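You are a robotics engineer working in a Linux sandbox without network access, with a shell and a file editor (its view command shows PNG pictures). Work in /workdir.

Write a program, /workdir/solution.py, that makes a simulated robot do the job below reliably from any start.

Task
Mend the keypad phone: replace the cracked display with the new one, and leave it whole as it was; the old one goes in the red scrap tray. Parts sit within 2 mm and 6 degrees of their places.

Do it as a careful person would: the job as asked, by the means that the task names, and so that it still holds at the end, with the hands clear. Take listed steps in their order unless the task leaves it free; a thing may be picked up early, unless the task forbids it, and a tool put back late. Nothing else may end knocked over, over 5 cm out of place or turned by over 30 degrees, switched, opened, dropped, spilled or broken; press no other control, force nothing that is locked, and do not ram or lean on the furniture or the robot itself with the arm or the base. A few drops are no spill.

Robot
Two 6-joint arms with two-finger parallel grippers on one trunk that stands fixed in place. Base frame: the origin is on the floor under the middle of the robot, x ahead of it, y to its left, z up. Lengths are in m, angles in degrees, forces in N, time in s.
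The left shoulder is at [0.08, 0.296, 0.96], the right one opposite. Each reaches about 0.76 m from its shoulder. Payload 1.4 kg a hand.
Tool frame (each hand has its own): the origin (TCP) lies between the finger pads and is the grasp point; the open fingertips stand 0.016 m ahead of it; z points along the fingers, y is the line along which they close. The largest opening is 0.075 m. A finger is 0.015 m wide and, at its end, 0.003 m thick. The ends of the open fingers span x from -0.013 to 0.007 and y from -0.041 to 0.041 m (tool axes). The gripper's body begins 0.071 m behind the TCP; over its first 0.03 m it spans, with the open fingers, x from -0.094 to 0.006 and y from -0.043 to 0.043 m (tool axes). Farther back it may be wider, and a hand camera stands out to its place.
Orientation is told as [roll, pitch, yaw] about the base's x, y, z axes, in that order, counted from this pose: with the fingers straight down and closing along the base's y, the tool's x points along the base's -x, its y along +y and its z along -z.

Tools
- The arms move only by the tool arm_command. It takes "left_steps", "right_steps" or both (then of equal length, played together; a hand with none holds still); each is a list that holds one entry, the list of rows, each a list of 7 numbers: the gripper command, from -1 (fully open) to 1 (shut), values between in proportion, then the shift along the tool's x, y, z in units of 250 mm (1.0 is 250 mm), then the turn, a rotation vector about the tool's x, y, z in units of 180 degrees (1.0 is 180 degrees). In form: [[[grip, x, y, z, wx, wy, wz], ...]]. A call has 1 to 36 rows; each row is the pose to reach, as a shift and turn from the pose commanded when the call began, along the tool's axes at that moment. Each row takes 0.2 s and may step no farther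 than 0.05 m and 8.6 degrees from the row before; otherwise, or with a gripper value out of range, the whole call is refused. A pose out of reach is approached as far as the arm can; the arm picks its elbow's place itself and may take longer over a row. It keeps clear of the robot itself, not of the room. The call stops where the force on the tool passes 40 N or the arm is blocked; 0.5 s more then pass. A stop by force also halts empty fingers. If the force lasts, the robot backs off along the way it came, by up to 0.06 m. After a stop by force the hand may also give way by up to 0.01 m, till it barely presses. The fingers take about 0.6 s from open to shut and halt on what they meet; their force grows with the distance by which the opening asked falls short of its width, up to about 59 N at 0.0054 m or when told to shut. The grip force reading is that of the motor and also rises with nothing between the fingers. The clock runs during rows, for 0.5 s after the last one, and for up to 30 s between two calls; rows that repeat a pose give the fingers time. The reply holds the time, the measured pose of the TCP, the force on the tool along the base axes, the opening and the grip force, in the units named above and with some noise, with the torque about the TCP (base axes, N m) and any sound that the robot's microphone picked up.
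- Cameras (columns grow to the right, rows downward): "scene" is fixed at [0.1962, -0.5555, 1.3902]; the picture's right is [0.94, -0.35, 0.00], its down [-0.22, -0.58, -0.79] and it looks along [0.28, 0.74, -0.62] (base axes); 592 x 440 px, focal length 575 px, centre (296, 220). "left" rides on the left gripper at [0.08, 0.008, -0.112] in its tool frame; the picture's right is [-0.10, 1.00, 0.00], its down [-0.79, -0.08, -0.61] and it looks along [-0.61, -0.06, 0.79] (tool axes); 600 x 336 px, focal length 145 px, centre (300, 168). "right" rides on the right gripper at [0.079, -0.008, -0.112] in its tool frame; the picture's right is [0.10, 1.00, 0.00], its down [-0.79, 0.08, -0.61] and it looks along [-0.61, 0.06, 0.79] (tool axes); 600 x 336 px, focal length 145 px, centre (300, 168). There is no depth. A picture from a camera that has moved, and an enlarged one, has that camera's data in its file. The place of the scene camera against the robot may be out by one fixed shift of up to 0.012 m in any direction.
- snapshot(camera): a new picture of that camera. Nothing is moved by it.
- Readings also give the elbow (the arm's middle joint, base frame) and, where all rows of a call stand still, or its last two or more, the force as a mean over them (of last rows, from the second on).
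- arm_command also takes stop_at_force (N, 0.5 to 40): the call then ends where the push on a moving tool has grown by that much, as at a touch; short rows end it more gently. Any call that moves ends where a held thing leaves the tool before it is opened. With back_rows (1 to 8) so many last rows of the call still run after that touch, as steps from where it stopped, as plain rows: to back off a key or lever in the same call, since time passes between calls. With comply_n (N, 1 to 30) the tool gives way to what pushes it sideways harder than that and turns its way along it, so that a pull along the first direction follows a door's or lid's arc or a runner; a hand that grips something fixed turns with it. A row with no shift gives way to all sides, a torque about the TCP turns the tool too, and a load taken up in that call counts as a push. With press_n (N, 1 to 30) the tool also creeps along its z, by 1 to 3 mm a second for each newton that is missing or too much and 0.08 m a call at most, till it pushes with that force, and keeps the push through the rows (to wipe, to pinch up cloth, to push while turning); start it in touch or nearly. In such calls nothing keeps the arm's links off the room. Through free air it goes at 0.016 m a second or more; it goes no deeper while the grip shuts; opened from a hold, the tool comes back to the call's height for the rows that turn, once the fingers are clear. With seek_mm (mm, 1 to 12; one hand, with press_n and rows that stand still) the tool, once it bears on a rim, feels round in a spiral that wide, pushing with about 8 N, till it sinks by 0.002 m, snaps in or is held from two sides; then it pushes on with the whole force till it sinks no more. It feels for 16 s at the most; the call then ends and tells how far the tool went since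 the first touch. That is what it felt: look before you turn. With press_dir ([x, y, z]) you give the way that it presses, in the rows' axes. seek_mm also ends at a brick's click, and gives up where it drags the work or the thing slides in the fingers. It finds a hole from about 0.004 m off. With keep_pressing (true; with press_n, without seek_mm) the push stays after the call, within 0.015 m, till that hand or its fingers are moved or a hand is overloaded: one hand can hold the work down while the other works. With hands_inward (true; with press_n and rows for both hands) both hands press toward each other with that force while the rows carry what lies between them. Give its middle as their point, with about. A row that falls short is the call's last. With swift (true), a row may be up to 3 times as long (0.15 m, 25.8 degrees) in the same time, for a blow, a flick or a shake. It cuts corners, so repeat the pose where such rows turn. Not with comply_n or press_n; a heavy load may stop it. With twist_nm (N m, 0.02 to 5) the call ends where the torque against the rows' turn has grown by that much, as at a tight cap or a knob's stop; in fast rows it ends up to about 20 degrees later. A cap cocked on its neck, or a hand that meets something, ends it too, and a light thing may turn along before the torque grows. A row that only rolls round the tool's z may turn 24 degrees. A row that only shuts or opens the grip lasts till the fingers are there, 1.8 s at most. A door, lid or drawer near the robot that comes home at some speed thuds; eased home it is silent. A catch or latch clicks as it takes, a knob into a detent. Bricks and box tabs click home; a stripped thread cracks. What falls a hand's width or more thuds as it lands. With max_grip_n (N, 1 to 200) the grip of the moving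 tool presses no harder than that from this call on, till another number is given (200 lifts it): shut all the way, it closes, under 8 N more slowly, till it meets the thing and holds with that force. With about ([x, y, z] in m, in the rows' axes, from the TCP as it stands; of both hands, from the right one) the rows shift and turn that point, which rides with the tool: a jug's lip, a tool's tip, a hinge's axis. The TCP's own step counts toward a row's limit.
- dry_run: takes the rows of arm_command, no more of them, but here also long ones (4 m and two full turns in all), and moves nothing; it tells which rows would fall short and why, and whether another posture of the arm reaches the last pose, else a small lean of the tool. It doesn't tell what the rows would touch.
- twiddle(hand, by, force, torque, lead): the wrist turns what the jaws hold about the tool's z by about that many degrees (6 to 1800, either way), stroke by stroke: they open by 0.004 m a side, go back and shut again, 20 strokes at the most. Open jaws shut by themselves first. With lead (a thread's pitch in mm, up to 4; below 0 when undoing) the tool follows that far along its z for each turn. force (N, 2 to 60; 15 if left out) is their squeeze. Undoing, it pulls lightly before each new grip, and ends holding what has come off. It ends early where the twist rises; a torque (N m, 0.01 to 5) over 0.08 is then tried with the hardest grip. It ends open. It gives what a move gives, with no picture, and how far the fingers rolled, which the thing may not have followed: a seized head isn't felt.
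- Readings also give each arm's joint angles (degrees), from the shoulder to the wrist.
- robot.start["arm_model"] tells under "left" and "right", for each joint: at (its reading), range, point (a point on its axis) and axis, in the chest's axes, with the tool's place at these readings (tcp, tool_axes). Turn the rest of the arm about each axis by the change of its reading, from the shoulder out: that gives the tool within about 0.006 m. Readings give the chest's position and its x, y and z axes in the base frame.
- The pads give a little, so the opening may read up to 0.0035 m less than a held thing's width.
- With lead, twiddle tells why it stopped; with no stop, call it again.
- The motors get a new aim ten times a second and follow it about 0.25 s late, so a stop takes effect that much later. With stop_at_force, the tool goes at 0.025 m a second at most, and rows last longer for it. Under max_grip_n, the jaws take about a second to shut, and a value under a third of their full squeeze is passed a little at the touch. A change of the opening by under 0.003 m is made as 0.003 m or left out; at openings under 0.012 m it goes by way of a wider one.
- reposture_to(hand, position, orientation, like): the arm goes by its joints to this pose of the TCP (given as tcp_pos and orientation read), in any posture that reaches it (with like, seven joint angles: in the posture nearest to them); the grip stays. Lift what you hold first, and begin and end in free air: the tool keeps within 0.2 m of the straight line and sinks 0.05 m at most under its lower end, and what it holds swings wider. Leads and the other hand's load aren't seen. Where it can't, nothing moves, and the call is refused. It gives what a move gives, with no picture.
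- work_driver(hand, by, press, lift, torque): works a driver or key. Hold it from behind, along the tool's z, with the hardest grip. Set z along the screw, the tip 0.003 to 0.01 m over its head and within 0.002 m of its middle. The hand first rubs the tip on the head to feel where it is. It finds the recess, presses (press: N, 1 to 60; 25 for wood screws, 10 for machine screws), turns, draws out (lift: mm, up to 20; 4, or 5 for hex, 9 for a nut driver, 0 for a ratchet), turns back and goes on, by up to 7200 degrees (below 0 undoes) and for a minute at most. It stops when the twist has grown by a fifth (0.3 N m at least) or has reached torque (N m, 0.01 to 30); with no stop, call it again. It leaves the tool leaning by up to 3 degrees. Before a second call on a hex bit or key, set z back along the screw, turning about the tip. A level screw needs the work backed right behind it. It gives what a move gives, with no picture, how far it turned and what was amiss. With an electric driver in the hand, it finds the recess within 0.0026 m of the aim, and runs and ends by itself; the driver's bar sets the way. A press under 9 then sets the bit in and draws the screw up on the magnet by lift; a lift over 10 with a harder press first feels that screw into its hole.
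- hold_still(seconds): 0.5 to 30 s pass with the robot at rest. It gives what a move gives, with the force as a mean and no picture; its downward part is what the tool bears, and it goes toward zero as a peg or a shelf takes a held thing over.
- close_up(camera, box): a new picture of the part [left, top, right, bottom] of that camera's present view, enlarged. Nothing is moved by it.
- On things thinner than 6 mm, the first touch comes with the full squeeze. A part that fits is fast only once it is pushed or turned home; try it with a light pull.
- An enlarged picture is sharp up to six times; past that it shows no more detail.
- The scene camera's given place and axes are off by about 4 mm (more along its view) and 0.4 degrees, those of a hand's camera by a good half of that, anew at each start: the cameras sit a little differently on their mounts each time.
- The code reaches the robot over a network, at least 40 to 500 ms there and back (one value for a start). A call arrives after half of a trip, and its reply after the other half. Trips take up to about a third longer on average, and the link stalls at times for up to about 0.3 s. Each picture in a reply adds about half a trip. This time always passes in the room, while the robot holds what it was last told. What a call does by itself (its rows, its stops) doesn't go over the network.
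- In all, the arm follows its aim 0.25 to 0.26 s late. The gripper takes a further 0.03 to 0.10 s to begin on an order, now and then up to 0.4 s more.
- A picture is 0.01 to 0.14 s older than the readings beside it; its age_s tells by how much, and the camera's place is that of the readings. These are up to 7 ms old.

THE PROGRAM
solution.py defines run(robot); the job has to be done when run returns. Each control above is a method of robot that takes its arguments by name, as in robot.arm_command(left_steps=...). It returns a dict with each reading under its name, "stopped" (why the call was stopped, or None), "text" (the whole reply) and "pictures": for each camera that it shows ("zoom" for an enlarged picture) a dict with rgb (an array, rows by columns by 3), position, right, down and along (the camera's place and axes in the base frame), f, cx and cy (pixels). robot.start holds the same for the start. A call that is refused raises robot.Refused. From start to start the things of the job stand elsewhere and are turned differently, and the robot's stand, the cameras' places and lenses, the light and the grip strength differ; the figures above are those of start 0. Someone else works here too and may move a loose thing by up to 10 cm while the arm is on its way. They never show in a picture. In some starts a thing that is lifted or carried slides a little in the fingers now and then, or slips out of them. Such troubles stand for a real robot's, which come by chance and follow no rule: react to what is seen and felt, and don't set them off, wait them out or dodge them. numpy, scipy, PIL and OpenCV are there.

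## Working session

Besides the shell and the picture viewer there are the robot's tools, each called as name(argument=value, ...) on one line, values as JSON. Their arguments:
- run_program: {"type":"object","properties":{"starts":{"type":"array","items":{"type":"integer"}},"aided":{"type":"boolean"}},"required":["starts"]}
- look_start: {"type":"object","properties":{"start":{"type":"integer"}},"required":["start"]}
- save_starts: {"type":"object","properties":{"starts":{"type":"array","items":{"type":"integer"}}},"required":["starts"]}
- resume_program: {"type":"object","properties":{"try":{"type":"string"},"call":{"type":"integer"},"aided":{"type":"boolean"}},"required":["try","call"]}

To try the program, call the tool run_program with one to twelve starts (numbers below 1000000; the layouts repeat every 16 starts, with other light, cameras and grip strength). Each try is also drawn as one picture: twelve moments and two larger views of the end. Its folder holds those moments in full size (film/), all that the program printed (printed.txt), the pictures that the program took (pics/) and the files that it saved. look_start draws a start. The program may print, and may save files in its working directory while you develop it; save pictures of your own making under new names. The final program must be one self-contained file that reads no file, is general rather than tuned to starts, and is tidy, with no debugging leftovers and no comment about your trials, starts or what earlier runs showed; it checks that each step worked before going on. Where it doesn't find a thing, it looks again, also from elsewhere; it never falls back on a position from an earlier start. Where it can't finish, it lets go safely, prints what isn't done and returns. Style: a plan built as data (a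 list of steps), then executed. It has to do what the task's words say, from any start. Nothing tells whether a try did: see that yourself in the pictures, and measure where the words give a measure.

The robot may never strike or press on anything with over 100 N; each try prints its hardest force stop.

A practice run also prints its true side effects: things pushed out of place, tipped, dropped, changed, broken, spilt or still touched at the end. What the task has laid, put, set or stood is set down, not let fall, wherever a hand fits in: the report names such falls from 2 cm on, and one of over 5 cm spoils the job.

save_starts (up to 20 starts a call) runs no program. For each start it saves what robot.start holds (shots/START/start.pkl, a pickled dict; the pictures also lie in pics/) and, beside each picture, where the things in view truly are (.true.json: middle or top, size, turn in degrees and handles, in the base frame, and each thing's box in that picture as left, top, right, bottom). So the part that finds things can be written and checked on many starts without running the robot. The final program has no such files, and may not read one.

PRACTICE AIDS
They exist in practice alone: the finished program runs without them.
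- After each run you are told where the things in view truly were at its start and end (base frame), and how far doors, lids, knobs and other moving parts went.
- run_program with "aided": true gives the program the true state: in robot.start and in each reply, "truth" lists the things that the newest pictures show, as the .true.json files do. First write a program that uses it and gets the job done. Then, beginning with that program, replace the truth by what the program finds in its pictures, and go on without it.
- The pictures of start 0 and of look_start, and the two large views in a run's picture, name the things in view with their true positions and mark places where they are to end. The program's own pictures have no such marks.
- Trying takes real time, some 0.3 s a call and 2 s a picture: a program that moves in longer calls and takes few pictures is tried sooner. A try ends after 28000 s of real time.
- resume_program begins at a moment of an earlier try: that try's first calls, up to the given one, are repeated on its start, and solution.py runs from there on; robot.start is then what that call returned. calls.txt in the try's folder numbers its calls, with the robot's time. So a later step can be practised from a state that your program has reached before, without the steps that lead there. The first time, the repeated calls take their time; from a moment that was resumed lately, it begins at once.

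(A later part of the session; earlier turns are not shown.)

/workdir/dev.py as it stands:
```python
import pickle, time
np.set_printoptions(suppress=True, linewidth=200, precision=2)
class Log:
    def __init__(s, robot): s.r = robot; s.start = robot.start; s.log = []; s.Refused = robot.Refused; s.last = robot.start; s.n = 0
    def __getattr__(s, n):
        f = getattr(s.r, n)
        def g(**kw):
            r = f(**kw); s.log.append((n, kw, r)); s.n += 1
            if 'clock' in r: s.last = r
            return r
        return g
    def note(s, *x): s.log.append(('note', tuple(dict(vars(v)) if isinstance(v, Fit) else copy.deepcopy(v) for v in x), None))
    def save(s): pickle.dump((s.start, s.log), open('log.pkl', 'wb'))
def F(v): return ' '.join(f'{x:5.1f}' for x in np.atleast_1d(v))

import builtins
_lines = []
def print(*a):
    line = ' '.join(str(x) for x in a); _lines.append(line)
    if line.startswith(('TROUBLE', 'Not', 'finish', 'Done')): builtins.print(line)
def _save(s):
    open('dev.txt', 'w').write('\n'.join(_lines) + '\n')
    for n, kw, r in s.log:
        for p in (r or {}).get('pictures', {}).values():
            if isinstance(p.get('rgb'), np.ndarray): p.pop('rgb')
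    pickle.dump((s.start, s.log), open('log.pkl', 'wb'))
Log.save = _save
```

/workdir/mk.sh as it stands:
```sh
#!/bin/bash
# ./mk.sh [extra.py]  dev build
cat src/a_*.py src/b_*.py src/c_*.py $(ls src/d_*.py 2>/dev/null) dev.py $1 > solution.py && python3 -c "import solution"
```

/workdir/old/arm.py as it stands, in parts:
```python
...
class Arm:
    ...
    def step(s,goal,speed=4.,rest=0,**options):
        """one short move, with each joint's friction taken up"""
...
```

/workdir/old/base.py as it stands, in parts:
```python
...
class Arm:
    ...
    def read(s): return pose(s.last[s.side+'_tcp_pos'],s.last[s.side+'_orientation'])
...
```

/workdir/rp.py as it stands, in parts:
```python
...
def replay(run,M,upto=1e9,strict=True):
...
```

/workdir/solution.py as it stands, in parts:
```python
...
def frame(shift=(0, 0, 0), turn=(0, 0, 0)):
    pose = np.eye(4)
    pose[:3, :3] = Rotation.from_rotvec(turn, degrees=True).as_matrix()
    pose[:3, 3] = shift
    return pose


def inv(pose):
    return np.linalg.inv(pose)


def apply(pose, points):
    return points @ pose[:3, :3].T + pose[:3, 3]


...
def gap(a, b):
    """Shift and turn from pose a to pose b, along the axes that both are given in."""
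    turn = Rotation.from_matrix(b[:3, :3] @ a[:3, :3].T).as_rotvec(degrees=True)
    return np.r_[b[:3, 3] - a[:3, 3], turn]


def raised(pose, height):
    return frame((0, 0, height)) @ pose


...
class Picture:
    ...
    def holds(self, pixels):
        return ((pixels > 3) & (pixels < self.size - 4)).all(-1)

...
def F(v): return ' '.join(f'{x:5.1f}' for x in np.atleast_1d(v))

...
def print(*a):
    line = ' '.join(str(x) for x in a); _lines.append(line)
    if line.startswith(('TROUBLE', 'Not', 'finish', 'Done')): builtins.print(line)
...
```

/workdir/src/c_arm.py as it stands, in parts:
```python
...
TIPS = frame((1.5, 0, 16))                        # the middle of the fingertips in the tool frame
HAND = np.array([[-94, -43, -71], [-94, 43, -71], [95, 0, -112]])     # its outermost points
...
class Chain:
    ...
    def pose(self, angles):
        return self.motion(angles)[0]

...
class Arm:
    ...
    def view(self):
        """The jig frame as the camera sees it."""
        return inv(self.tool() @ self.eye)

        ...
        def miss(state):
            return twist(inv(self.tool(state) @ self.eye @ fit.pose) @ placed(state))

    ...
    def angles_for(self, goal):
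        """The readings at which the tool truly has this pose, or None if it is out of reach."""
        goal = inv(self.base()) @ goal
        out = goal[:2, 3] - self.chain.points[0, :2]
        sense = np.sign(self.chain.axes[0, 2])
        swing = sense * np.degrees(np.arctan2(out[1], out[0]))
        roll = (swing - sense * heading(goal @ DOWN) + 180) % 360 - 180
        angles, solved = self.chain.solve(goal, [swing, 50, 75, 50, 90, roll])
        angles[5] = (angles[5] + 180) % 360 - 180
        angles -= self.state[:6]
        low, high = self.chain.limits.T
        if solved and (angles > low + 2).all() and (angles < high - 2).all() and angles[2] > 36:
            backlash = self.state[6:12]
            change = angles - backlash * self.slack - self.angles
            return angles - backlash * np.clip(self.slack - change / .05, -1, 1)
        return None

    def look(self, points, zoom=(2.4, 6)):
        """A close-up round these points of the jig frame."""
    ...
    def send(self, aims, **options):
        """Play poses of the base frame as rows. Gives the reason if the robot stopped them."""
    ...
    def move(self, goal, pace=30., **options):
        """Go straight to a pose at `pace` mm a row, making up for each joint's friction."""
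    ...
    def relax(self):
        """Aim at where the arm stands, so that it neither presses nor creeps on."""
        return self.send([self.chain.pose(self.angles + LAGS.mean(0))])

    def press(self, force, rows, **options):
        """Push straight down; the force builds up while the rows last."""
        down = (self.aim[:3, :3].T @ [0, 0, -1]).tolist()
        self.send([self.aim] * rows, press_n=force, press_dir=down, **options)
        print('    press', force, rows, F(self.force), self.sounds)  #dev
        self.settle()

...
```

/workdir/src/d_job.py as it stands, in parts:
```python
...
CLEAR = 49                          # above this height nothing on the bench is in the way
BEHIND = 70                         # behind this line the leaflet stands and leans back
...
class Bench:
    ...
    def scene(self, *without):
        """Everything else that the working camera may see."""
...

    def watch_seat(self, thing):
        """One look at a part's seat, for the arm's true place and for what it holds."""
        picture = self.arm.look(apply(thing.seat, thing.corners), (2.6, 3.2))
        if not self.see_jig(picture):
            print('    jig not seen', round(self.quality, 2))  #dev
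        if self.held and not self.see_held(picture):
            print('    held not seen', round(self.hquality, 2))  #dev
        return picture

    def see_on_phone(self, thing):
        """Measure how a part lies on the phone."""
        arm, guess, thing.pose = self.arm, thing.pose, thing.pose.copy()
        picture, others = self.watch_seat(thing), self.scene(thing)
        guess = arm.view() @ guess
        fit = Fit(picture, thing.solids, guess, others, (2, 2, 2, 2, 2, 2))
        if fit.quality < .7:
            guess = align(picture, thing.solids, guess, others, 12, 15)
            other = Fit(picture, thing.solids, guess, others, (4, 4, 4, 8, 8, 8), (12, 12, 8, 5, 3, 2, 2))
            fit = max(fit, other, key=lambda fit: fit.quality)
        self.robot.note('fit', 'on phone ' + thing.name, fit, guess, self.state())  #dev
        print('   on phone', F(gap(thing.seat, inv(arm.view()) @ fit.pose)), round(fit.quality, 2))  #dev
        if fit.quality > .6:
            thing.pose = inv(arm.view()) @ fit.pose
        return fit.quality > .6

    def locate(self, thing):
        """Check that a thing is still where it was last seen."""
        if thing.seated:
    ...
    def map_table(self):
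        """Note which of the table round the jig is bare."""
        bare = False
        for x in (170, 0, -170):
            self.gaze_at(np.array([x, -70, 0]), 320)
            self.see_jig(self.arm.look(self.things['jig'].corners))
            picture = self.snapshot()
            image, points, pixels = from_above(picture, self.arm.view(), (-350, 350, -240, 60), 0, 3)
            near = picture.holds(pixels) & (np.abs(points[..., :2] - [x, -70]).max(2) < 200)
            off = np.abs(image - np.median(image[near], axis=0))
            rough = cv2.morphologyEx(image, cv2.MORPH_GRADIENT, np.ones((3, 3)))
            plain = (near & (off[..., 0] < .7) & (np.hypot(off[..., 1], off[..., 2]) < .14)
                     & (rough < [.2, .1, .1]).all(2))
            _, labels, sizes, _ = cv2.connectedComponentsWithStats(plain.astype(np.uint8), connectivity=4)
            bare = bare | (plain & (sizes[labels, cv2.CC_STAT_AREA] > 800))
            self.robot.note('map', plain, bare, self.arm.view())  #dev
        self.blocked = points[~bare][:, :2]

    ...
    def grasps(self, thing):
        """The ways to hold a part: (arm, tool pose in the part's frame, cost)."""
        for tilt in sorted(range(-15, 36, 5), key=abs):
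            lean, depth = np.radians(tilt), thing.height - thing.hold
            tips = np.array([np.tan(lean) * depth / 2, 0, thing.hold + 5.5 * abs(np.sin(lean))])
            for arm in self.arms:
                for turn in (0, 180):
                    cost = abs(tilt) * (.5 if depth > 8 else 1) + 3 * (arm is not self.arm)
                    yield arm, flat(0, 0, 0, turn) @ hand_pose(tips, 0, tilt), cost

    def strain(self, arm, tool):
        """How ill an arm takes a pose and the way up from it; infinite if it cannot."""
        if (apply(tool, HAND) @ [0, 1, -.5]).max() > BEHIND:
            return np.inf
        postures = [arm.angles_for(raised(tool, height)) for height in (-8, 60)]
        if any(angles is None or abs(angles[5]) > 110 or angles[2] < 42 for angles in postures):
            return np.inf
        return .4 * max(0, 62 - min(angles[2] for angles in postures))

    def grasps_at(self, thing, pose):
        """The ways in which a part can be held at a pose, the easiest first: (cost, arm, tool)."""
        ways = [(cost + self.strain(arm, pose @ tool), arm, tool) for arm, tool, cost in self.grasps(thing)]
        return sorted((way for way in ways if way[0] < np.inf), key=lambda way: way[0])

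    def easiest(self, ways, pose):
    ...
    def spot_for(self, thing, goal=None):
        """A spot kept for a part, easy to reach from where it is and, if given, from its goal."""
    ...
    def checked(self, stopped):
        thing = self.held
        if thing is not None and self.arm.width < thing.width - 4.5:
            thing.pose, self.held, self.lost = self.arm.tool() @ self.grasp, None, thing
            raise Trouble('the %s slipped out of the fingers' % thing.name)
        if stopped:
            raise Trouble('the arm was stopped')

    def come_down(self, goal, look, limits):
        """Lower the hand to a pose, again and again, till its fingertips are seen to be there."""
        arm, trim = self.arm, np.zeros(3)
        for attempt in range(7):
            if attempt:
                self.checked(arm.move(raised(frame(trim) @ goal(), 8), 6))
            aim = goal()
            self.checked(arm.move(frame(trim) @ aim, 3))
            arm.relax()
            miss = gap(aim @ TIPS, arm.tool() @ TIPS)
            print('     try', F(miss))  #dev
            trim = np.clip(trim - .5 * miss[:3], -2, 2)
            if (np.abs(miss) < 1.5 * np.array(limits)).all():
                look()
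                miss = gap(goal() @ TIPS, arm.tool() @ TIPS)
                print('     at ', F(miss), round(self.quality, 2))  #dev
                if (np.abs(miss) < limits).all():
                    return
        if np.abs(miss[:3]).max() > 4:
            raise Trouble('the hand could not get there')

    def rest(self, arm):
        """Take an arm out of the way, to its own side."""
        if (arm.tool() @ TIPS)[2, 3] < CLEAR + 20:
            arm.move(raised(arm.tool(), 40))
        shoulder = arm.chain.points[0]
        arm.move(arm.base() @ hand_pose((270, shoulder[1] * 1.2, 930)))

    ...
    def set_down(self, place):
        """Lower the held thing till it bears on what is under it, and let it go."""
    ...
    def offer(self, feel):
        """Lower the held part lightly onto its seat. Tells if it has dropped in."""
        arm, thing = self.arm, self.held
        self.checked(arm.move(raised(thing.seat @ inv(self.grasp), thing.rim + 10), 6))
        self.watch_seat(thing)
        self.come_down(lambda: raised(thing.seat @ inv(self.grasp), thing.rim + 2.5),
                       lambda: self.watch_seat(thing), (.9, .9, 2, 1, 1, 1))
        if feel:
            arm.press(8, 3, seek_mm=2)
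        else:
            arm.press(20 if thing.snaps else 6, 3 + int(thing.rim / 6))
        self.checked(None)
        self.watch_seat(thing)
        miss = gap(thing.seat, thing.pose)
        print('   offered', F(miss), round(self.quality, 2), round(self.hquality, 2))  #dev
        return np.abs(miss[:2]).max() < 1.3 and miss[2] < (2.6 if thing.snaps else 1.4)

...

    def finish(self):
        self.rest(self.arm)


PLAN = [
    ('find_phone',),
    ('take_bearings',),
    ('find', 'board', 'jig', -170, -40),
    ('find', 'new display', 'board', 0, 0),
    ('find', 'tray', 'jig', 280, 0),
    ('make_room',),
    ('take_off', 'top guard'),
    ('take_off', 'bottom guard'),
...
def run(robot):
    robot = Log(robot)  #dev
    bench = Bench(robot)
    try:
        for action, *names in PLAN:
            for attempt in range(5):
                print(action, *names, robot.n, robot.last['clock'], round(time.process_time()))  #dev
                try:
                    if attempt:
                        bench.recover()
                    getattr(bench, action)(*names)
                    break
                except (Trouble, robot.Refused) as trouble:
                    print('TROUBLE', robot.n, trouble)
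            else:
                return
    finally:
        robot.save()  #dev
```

View /workdir/m.png

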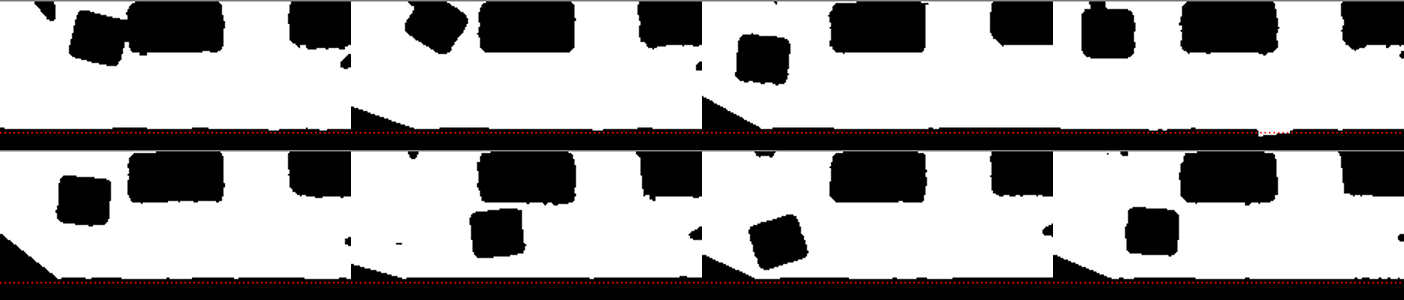

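```bash
cd /workdir; python3 - <<'E'
p='src/d_job.py';s=open(p).read()
def rep(a,b,n=1):
    global s
    assert s.count(a)>=1,a
    s=s.replace(a,b)
rep('''            near = picture.holds(pixels) &''','''            image = cv2.GaussianBlur(image, (0, 0), .8)
            near = picture.holds(pixels) &''')
rep('(rough < [.2, .1, .1])','(rough < [.07, .035, .035])')
rep('''        self.blocked = points[~bare][:, :2]''','''        self.blocked = points[cv2.dilate(bare.astype(np.uint8), np.ones((3, 3))) == 0][:, :2]''')
rep('range(-15, 36, 5)','range(-25, 36, 5)')
a=s.index('    def strain(');b=s.index('    def grasps_at(')
s=s[:a]+'''    def strain(self, arm, tool):
        """How ill an arm takes a pose and the way up from it; infinite if it cannot."""
        hand = apply(tool, HAND)
        if (hand @ [0, 1, -.5]).max() > BEHIND or hand[:, 2].min() < CLEAR:
            return np.inf
        elbows = []
        for height in (CLEAR + 15 - (tool @ TIPS)[2, 3], -10):
            angles = arm.angles_for(raised(tool, height))
            if angles is None or abs(angles[5]) > 112 or angles[2] < 32:
                return np.inf
            elbows.append(angles[2])
        return np.interp(min(elbows), (32, 42, 62), (20, 8, 0))

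'''+s[b:]
rep('''            self.checked(arm.move(frame(trim) @ aim, 3))
            arm.relax()
''','''            self.checked(arm.move(frame(trim) @ aim, 3))
''')
rep('trim - .5 * miss[:3]','trim - .3 * miss[:3]')
a=s.index('        if feel:\n');b=s.index("        self.watch_seat(thing)\n        miss = gap(thing.seat, thing.pose)\n        print('   offered'")
s=s[:a]+'''        if feel:
            arm.press(8, 3, seek_mm=2)
            self.checked(None)
        else:
            self.checked(arm.send([raised(arm.aim, -depth) for depth in np.arange(3, thing.rim + 17, 3)]))
'''+s[b:]
rep("round(self.quality, 2), round(self.hquality, 2))  #dev\n        return np.abs(miss[:2]).max() < 1.3","round(self.quality, 2), round(self.hquality, 2), F(arm.force[2]))  #dev\n        return np.abs(miss[:2]).max() < 1.3")
rep('''        self.watch_seat(thing)
        self.come_down(lambda: raised(thing.seat @ inv(self.grasp), thing.rim + 2.5),''','''        self.watch_seat(thing)
        self.come_down(lambda: raised(thing.seat @ inv(self.grasp), thing.rim + 2.5),''')
rep('''    def watch_seat(self, thing):
        """One look at a part's seat, for the arm's true place and for what it holds."""
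        picture = self.arm.look(apply(thing.seat, thing.corners), (2.6, 3.2))''','''    def watch_seat(self, thing, zoom=3.2):
        """One look at a part's seat, for the arm's true place and for what it holds."""
        picture = self.arm.look(apply(thing.seat, 1.1 * thing.corners), (2.6, zoom))''')
rep('picture, others = self.watch_seat(thing), self.scene(thing)','picture, others = self.watch_seat(thing, 4.5), self.scene(thing)')
rep('''            thing.pose = inv(arm.view()) @ fit.pose
        return fit.quality > .6
''','''            thing.pose = inv(arm.view()) @ fit.pose
            ray = thing.pose[:3, 3] - inv(arm.view())[:3, 3]
            thing.pose[:3, 3] += ray / ray[2] * max(0, thing.seat[2, 3] - thing.pose[2, 3])
        return fit.quality > .6
''')
rep('''    def finish(self):
        self.rest(self.arm)
''','''    def finish(self):
        self.rest(self.arm)

    def give_up(self):
        """Put down what is held and take the hand away, as far as that can be done."""
        for action in (self.arm.settle, lambda: self.held and self.set_down(self.spot_for(self.held)),
                       lambda: self.rest(self.arm)):
            try:
                action()
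            except (Trouble, self.robot.Refused) as trouble:
                print('While giving up:', trouble)
''')
rep('''            else:
                return
    finally:''','''            else:
                bench.give_up()
                print('Not done:', '; '.join(' '.join(map(str, step[:2])) for step in PLAN[number:]))
                return
    finally:''')
rep('for action, *names in PLAN:','for number, (action, *names) in enumerate(PLAN):')
rep('for attempt in range(5):\n                print(action','for attempt in range(3):\n                print(action')
open(p,'w').write(s)
p='src/c_arm.py';s=open(p).read()
rep('angles[2] > 36','angles[2] > 26')
open(p,'w').write(s)
E
./mk.sh
cat > sm.sh <<'E'
#!/bin/bash
# sm.sh RUN : compact dev log without try/at lines
grep -v "^     try\|^     at\|sighting" runs/$1/dev.txt | sed 's/  */ /g' | cut -c1-100
E
chmod +x sm.sh
```

```text
(no output)
```

run_program(starts=[76,68,77])

```text
start 76: the program ran to its end; ended at 225 s after 148 calls; force stops 0; side effects: none; picture: runs/030_start76/film.png
truly, at the start (base frame, m): new display middle [0.538, 0.374, 0.755], turned -86.0 degrees; keypad middle [0.55, 0.11, 0.775], turned -90.0 degrees; keypad phone body middle [0.55, 0.135, 0.766], turned -90.0 degrees; steel retainer middle [0.55, 0.154, 0.772], turned -90.0 degrees; blue front cover middle [0.55, 0.135, 0.774], turned -90.0 degrees; yellow guard middle [0.55, 0.188, 0.773], turned -90.0 degrees; yellow guard middle [0.55, 0.082, 0.773], turned -90.0 degrees; cracked display middle [0.55, 0.159, 0.771], turned -90.0 degrees; red scrap tray inside top [0.57, -0.165, 0.744], turned -90.0 degrees; display rest board middle [0.538, 0.374, 0.746], turned -90.0 degrees; red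 scrap tray middle [0.57, -0.165, 0.751], turned -90.0 degrees; phone repair leaflet middle [0.727, 0.186, 0.873], turned -94.0 degrees
truly, at the end (base frame, m): new display middle [0.538, 0.374, 0.755], turned -86.0 degrees; keypad middle [0.55, 0.11, 0.775], turned -90.0 degrees; keypad phone body middle [0.55, 0.135, 0.766], turned -90.0 degrees; steel retainer middle [0.55, 0.154, 0.772], turned -90.0 degrees; blue front cover middle [0.461, 0.125, 0.744], turned -90.0 degrees; yellow guard middle [0.443, 0.223, 0.747], turned -90.0 degrees; yellow guard middle [0.522, 0.008, 0.747], turned -106.0 degrees; cracked display middle [0.55, 0.159, 0.771], turned -90.0 degrees; red scrap tray inside top [0.57, -0.165, 0.744], turned -90.0 degrees; aluminium plunger middle [0.446, -0.543, 0.781], turned -90.0 degrees; display rest board middle [0.538, 0.374, 0.746], turned -90.0 degrees; green cartridge middle [0.558, -0.491, 0.789], turned -90.0 degrees; cartridge board middle [0.53, -0.515, 0.749], turned -90.0 degrees; red cartridge middle [0.558, -0.543, 0.789], turned -90.0 degrees; blue cartridge middle [0.614, -0.491, 0.789], turned -90.0 degrees; red scrap tray middle [0.57, -0.165, 0.751], turned -90.0 degrees
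TROUBLE 121 the fingers missed the keypad
TROUBLE 133 the fingers missed the keypad
TROUBLE 145 the fingers missed the keypad
Not done: take_off keypad; take_off retainer; scrap cracked display; put_on new display; put_on retainer; put_on keypad; put_on cover; put_on top guard; put_on bottom guard; finish

start 68: the program ran to its end; ended at 284 s after 150 calls; force stops 0; side effects: none; picture: runs/030_start68/film.png
truly, at the start (base frame, m): new display middle [0.509, 0.215, 0.755], turned -119.0 degrees; keypad middle [0.5, 0.01, 0.775], turned -90.0 degrees; keypad phone body middle [0.5, 0.035, 0.766], turned -90.0 degrees; blue front cover middle [0.5, 0.035, 0.774], turned -90.0 degrees; yellow guard middle [0.5, 0.088, 0.773], turned -90.0 degrees; yellow guard middle [0.5, -0.018, 0.773], turned -90.0 degrees; cracked display middle [0.5, 0.059, 0.771], turned -90.0 degrees; red scrap tray inside top [0.52, -0.265, 0.744], turned -90.0 degrees; display rest board middle [0.509, 0.215, 0.746], turned -123.0 degrees; red scrap tray middle [0.52, -0.265, 0.751], turned -90.0 degrees; phone repair leaflet middle [0.688, 0.001, 0.873], turned -90.0 degrees
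truly, at the end (base frame, m): new display middle [0.509, 0.215, 0.755], turned -119.0 degrees; keypad middle [0.5, 0.01, 0.775], turned -90.0 degrees; keypad phone body middle [0.5, 0.035, 0.766], turned -90.0 degrees; steel retainer middle [0.5, 0.055, 0.772], turned -90.0 degrees; blue front cover middle [0.41, 0.086, 0.744], turned -90.0 degrees; yellow guard middle [0.402, 0.234, 0.747], turned -90.0 degrees; yellow guard middle [0.501, -0.084, 0.747], turned -90.0 degrees; cracked display middle [0.5, 0.059, 0.771], turned -90.0 degrees; red scrap tray inside top [0.52, -0.265, 0.744], turned -90.0 degrees; aluminium plunger middle [0.396, -0.591, 0.781], turned -90.0 degrees; red scrap tray middle [0.52, -0.265, 0.751], turned -90.0 degrees; aluminium plunger middle [0.452, -0.591, 0.781], turned -90.0 degrees; display rest board middle [0.509, 0.215, 0.746], turned -123.0 degrees; aluminium plunger middle [0.396, -0.643, 0.781], turned -90.0 degrees; green cartridge middle [0.508, -0.591, 0.789], turned -90.0 degrees; aluminium plunger middle [0.452, -0.643, 0.781], turned -90.0 degrees
TROUBLE 126 the fingers missed the keypad
TROUBLE 136 the fingers missed the keypad
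TROUBLE 147 the fingers missed the keypad
Not done: take_off keypad; take_off retainer; scrap cracked display; put_on new display; put_on retainer; put_on keypad; put_on cover; put_on top guard; put_on bottom guard; finish

start 77: the program ran to its end; ended at 228 s after 146 calls; force stops 0; side effects: none; picture: runs/030_start77/film.png
truly, at the start (base frame, m): new display middle [0.406, 0.118, 0.755], turned -91.0 degrees; keypad middle [0.45, -0.09, 0.775], turned -90.0 degrees; keypad phone body middle [0.45, -0.065, 0.766], turned -90.0 degrees; steel retainer middle [0.45, -0.046, 0.772], turned -90.0 degrees; blue front cover middle [0.45, -0.065, 0.774], turned -90.0 degrees; yellow guard middle [0.45, -0.012, 0.773], turned -90.0 degrees; yellow guard middle [0.45, -0.118, 0.773], turned -90.0 degrees; cracked display middle [0.45, -0.041, 0.771], turned -90.0 degrees; red scrap tray inside top [0.47, -0.365, 0.744], turned -90.0 degrees; display rest board middle [0.406, 0.118, 0.746], turned -95.0 degrees; red scrap tray middle [0.47, -0.365, 0.751], turned -90.0 degrees; phone repair leaflet middle [0.635, -0.049, 0.873], turned -90.0 degrees
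truly, at the end (base frame, m): new display middle [0.406, 0.118, 0.755], turned -91.0 degrees; keypad middle [0.45, -0.09, 0.775], turned -90.0 degrees; keypad phone body middle [0.45, -0.065, 0.766], turned -90.0 degrees; steel retainer middle [0.45, -0.046, 0.772], turned -90.0 degrees; blue front cover middle [0.361, -0.264, 0.744], turned -90.0 degrees; yellow guard middle [0.35, 0.026, 0.747], turned -92.0 degrees; yellow guard middle [0.452, -0.184, 0.747], turned -90.0 degrees; cracked display middle [0.45, -0.041, 0.771], turned -90.0 degrees; red scrap tray inside top [0.47, -0.365, 0.744], turned -90.0 degrees; red scrap tray middle [0.47, -0.365, 0.751], turned -90.0 degrees; display rest board middle [0.406, 0.118, 0.746], turned -95.0 degrees; aluminium plunger middle [0.346, -0.691, 0.781], turned -90.0 degrees; aluminium plunger middle [0.402, -0.691, 0.781], turned -90.0 degrees; green cartridge middle [0.458, -0.691, 0.789], turned -90.0 degrees; aluminium plunger middle [0.346, -0.743, 0.781], turned -90.0 degrees; aluminium plunger middle [0.402, -0.743, 0.781], turned -90.0 degrees
TROUBLE 123 the fingers missed the keypad
TROUBLE 133 the fingers missed the keypad
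TROUBLE 143 the fingers missed the keypad
Not done: take_off keypad; take_off retainer; scrap cracked display; put_on new display; put_on retainer; put_on keypad; put_on cover; put_on top guard; put_on bottom guard; finish
```

```bash
cd /workdir && ls && wc -l src/*.py dev.py && cat mk.sh sm.sh
```

```text
all_scene.png
dev.py
fits.py
lg.py
m.png
m2.png
mk.sh
mont.py
old
pics
plot.py
rp.py
runs
sends.pkl
sends.py
shots
shots.py
sm.sh
solution.py
src
start0
t10.py
t11.py
t12.py
t13.py
t14.py
t2.py
t3.py
t4.py
t5.py
t6.py
t7.py
t8.py
t9.py
t_search.py
tp.py
x1.py
  339 src/a_vision.py
  103 src/b_models.py
  226 src/c_arm.py
  680 src/d_job.py
   27 dev.py
 1375 total
#!/bin/bash
# ./mk.sh [extra.py]  dev build
cat src/a_*.py src/b_*.py src/c_*.py $(ls src/d_*.py 2>/dev/null) dev.py $1 > solution.py && python3 -c "import solution"
#!/bin/bash
# sm.sh RUN : compact dev log without try/at lines
grep -v "^     try\|^     at\|sighting" runs/$1/dev.txt | sed 's/  */ /g' | cut -c1-100
```

```bash
cd /workdir && cat src/c_arm.py
```

```text
# ---------------------------------------------------------------- the arms

JOINTS = [0, 1, 3, 4, 5, 6]                       # the readings that belong to real joints
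DOWN = np.diag([-1., 1., -1., 1.])                # the tool with its fingers straight down
TIPS = frame((1.5, 0, 16))                        # the middle of the fingertips in the tool frame
HAND = np.array([[-94, -43, -71], [-94, 43, -71], [95, 0, -112]])     # its outermost points
WIDE_OPEN = 75.
LAGS = np.array([[-.3, -1.05, -.5, -.45, -.4, -.25],    # what friction keeps from each joint after
                 [-.17, -.9, -.5, -.17, -.27, -.2],     # a long and a short move back,
                 [.17, .8, .15, .17, .27, .2],          # and a short and a long move forth
                 [.23, .85, .3, .4, .4, .25]])


def hand_pose(tips, turn=0, tilt=0):
    """The tool with its fingertips at a point, turned about the vertical and leaning back."""
    return frame(tips, (0, 0, turn)) @ DOWN @ frame(turn=(0, -tilt, 0)) @ inv(TIPS)


def read_pose(reply, side):
    pose = frame(np.array(reply[side + '_tcp_pos']) * 1000)
    pose[:3, :3] = Rotation.from_euler('xyz', reply[side + '_orientation'], degrees=True).as_matrix()
    return pose @ DOWN


def steps_between(a, b):
    """The way from pose a to pose b in steps that a row may take."""
    span = twist(inv(a) @ b)
    count = int(max(np.linalg.norm(span[:3]) / 45, np.linalg.norm(span[3:]) / 8)) + 1
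    return [a @ frame(span[:3] * k / count, span[3:] * k / count) for k in range(1, count + 1)]


class Chain:
    """An arm's kinematics in the robot's base frame."""

    def __init__(self, start, side):
        model = start['arm_model'][side]
        chest = np.array([0, 0, start['chest position'][2]])
        self.at, self.limits = np.array(model['at'])[JOINTS], np.array(model['range'])[JOINTS]
        self.points = (np.array(model['point'])[JOINTS] + chest) * 1000
        self.axes = np.array(model['axis'])[JOINTS]
        self.axes /= np.linalg.norm(self.axes, axis=1)[:, None]
        self.tool = frame((np.array(model['tcp']) + chest) * 1000)
        self.tool[:3, :3] = Rotation.from_matrix(np.array(model['tool_axes']).T).as_matrix()

    def motion(self, angles):
        """The tool's pose, and how it changes with each joint."""
        turns = Rotation.from_rotvec(self.axes * (angles - self.at)[:, None], degrees=True)
        link, axes, points = np.eye(4), [], []
        for axis, point, turn in zip(self.axes, self.points, turns.as_matrix()):
            axes.append(link[:3, :3] @ axis)
            points.append(apply(link, point))
            link[:3, :3] = link[:3, :3] @ turn
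            link[:3, 3] = points[-1] - link[:3, :3] @ point
        pose = link @ self.tool
        return pose, np.c_[np.radians(np.cross(axes, pose[:3, 3] - points)), axes].T

    def pose(self, angles):
        return self.motion(angles)[0]

    def solve(self, goal, angles):
        """The joint angles nearest to those given that reach a pose, and whether they do."""
        angles, scale = np.array(angles, float), np.array([1, 1, 1, 3, 3, 3])
        for _ in range(30):
            pose, effect = self.motion(angles)
            miss, effect = gap(pose, goal) * scale, effect * scale[:, None]
            if np.abs(miss).max() < 1e-3:
                return angles, True
            move = np.linalg.solve(effect.T @ effect + 1e-3 * np.eye(6), effect.T @ miss)
            angles += move * min(1, 30 / np.abs(move).max())
        return angles, False


class Arm:
    """One arm, with a Kalman filter that learns from its camera where the hand truly is.

    The filter's state: six joint offsets, six backlashes, and the robot's place (x, y, z, yaw).
    """

    def __init__(self, robot, side):
        self.robot, self.side = robot, side
        self.chain = Chain(robot.start, side)
        self.angles, self.slack = self.chain.at.copy(), np.zeros(6)
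        self.state = np.r_[np.zeros(6), .15, np.zeros(9)]
        self.doubt = np.diag(np.r_[1, 2, 3, 3, 2, 2, np.full(6, .07), 15, 15, 10, 2] ** 2)
        self.take(robot.start)
        self.aim, self.opening = read_pose(robot.start, side), WIDE_OPEN
        self.lens = Picture(robot.start['pictures'][side])
        self.eye = inv(self.aim) @ self.lens.pose
        self.calibrated, self.sounds = False, ''

    def take(self, reply):
        """Take in a reply's readings."""
        self.width = reply[self.side + '_grip_width'] * 1000
        self.force = np.array(reply[self.side + '_force'])
        angles = np.array(reply[self.side + '_joint angles'])[JOINTS]
        pose, effect = self.chain.motion(angles)
        angles += np.linalg.solve(effect.T @ effect + np.eye(6),
                                  effect.T @ gap(pose, read_pose(reply, self.side)))
        change, self.angles = angles - self.angles, angles
        self.slack = np.clip(self.slack - change / .15, -1, 1)
        change = np.abs(change)
        self.doubt[:6, :6] += np.diag(.04 ** 2 * np.minimum(1, change / .3) + .03 ** 2 * change)

    def base(self, state=None):
        return flat(*(self.state if state is None else state)[12:16])

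    def tool(self, state=None):
        state = self.state if state is None else state
        return self.base(state) @ self.chain.pose(self.angles + state[:6] + state[6:12] * self.slack)

    def view(self):
        """The jig frame as the camera sees it."""
        return inv(self.tool() @ self.eye)

    def correct(self, fit, place, loose=False):
        """Learn from the fit of a thing at a place; a loose thing's place is corrected with it."""
        def placed(state):
            return place @ flat(state[16], state[17], 0, state[18])

        def miss(state):
            return twist(inv(self.tool(state) @ self.eye @ fit.pose) @ placed(state))

        state = before = np.r_[self.state, 0, 0, 0]
        doubt = np.diag(np.r_[np.zeros(16), np.full(3, 1e4 * loose)])
        doubt[:16, :16] = self.doubt
        noise = np.linalg.inv(fit.certainty) + .05 ** 2 * np.eye(6)
        for _ in range(3):
            error = miss(state)
            effect = np.array([(miss(state + d) - error) / .01 for d in .01 * np.eye(19)]).T
            gain = doubt @ effect.T @ np.linalg.inv(effect @ doubt @ effect.T + noise)
            state = before - gain @ (error + effect @ (before - state))
        self.state, self.doubt = state[:16], (doubt - gain @ effect @ doubt)[:16, :16]
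        return placed(state)

    def angles_for(self, goal):
        """The readings at which the tool truly has this pose, or None if it is out of reach."""
        goal = inv(self.base()) @ goal
        out = goal[:2, 3] - self.chain.points[0, :2]
        sense = np.sign(self.chain.axes[0, 2])
        swing = sense * np.degrees(np.arctan2(out[1], out[0]))
        roll = (swing - sense * heading(goal @ DOWN) + 180) % 360 - 180
        angles, solved = self.chain.solve(goal, [swing, 50, 75, 50, 90, roll])
        angles[5] = (angles[5] + 180) % 360 - 180
        angles -= self.state[:6]
        low, high = self.chain.limits.T
        if solved and (angles > low + 2).all() and (angles < high - 2).all() and angles[2] > 26:
            backlash = self.state[6:12]
            change = angles - backlash * self.slack - self.angles
            return angles - backlash * np.clip(self.slack - change / .05, -1, 1)
        return None

    def look(self, points, zoom=(2.4, 6)):
        """A close-up round these points of the jig frame."""
        size = self.lens.size
        pixels = self.lens.project(apply(self.view(), points))
        half = size / 2 / np.clip((size / (np.ptp(pixels, axis=0) + 10)).min(), *zoom)
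        middle = np.clip((pixels.min(0) + pixels.max(0)) / 2, half, size - half)
        box = [int(round(value)) for value in np.r_[middle - half, middle + half]]
        return Picture(self.robot.close_up(camera=self.side, box=box)['pictures']['zoom'])

    def send(self, aims, **options):
        """Play poses of the base frame as rows. Gives the reason if the robot stopped them."""
        aims = [step for a, b in zip([self.aim] + aims, aims) for step in steps_between(a, b)]
        for first in range(0, len(aims), 36):
            moves = [twist(inv(self.aim) @ aim) for aim in aims[first:first + 36]]
            rows = [np.r_[1 - 2 * self.opening / WIDE_OPEN, move[:3] / 250, move[3:] / 180].tolist()
                    for move in moves]
            reply = self.robot.arm_command(**{self.side + '_steps': [rows]}, **options)
            before, aimed = self.angles, self.chain.solve(self.aim, self.angles)[0]  #dev
            self.take(reply)
            self.aim = aims[first + len(rows) - 1]
            self.robot.note('send', self.side, before, aimed, self.angles, self.chain.solve(self.aim, self.angles)[0], len(rows), options, self.width, self.force)  #dev
            self.sounds += str(reply.get('heard', ''))
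            if reply['stopped']:
                self.aim = read_pose(reply, self.side)
                print('    stopped:', reply['stopped'][:110])  #dev
                return reply['stopped']
        return None

    def move(self, goal, pace=30., **options):
        """Go straight to a pose at `pace` mm a row, making up for each joint's friction."""
        angles = self.angles_for(goal)
        if angles is None:
            raise Trouble('a pose is out of reach')
        aimed = self.chain.solve(self.aim, self.angles)[0]
        change = angles - self.angles
        moving = np.abs(change) > .06
        lag = [np.interp(part, (-1, -.06, .06, 1), lags) for part, lags in zip(change, LAGS.T)]
        lag = np.where(moving, lag, aimed - self.angles)
        first, last = self.angles + lag, self.angles + lag + change * moving
        if np.abs(change).max() > 8:
            first = aimed
        ends = [self.chain.pose(first), self.chain.pose(last)]
        count = max(np.linalg.norm(gap(*ends)[:3]) / pace, np.abs(change).max() / 6)
        shares = np.linspace(0, 1, int(np.ceil(max(1.25 * count, 2))) + 1)
        aims = []
        for share in shares - .035 * np.sin(2 * np.pi * shares):
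            aims.append(self.chain.pose(first + share * (last - first)))
            aims[-1][2, 3] = (1 - share) * ends[0][2, 3] + share * ends[1][2, 3]
        return self.send(aims, **options)

    def settle(self):
        """Drop the push that a press or a stop has left on, and know the aim anew."""
        pose = self.chain.pose(self.angles + LAGS.mean(0))
        orientation = Rotation.from_matrix((pose @ DOWN)[:3, :3]).as_euler('xyz', degrees=True)
        self.take(self.robot.reposture_to(hand=self.side, position=(pose[:3, 3] / 1000).tolist(),
                                          orientation=orientation.tolist(),
                                          like=np.insert(self.angles, 2, 0).tolist()))
        self.aim = pose

    def relax(self):
        """Aim at where the arm stands, so that it neither presses nor creeps on."""
        return self.send([self.chain.pose(self.angles + LAGS.mean(0))])

    def press(self, force, rows, **options):
        """Push straight down; the force builds up while the rows last."""
        down = (self.aim[:3, :3].T @ [0, 0, -1]).tolist()
        self.send([self.aim] * rows, press_n=force, press_dir=down, **options)
        print('    press', force, rows, F(self.force), self.sounds)  #dev
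        self.settle()

    def grip(self, opening, rows=4, **options):
        self.opening = opening
        return self.send([self.aim] * rows, **options)
```

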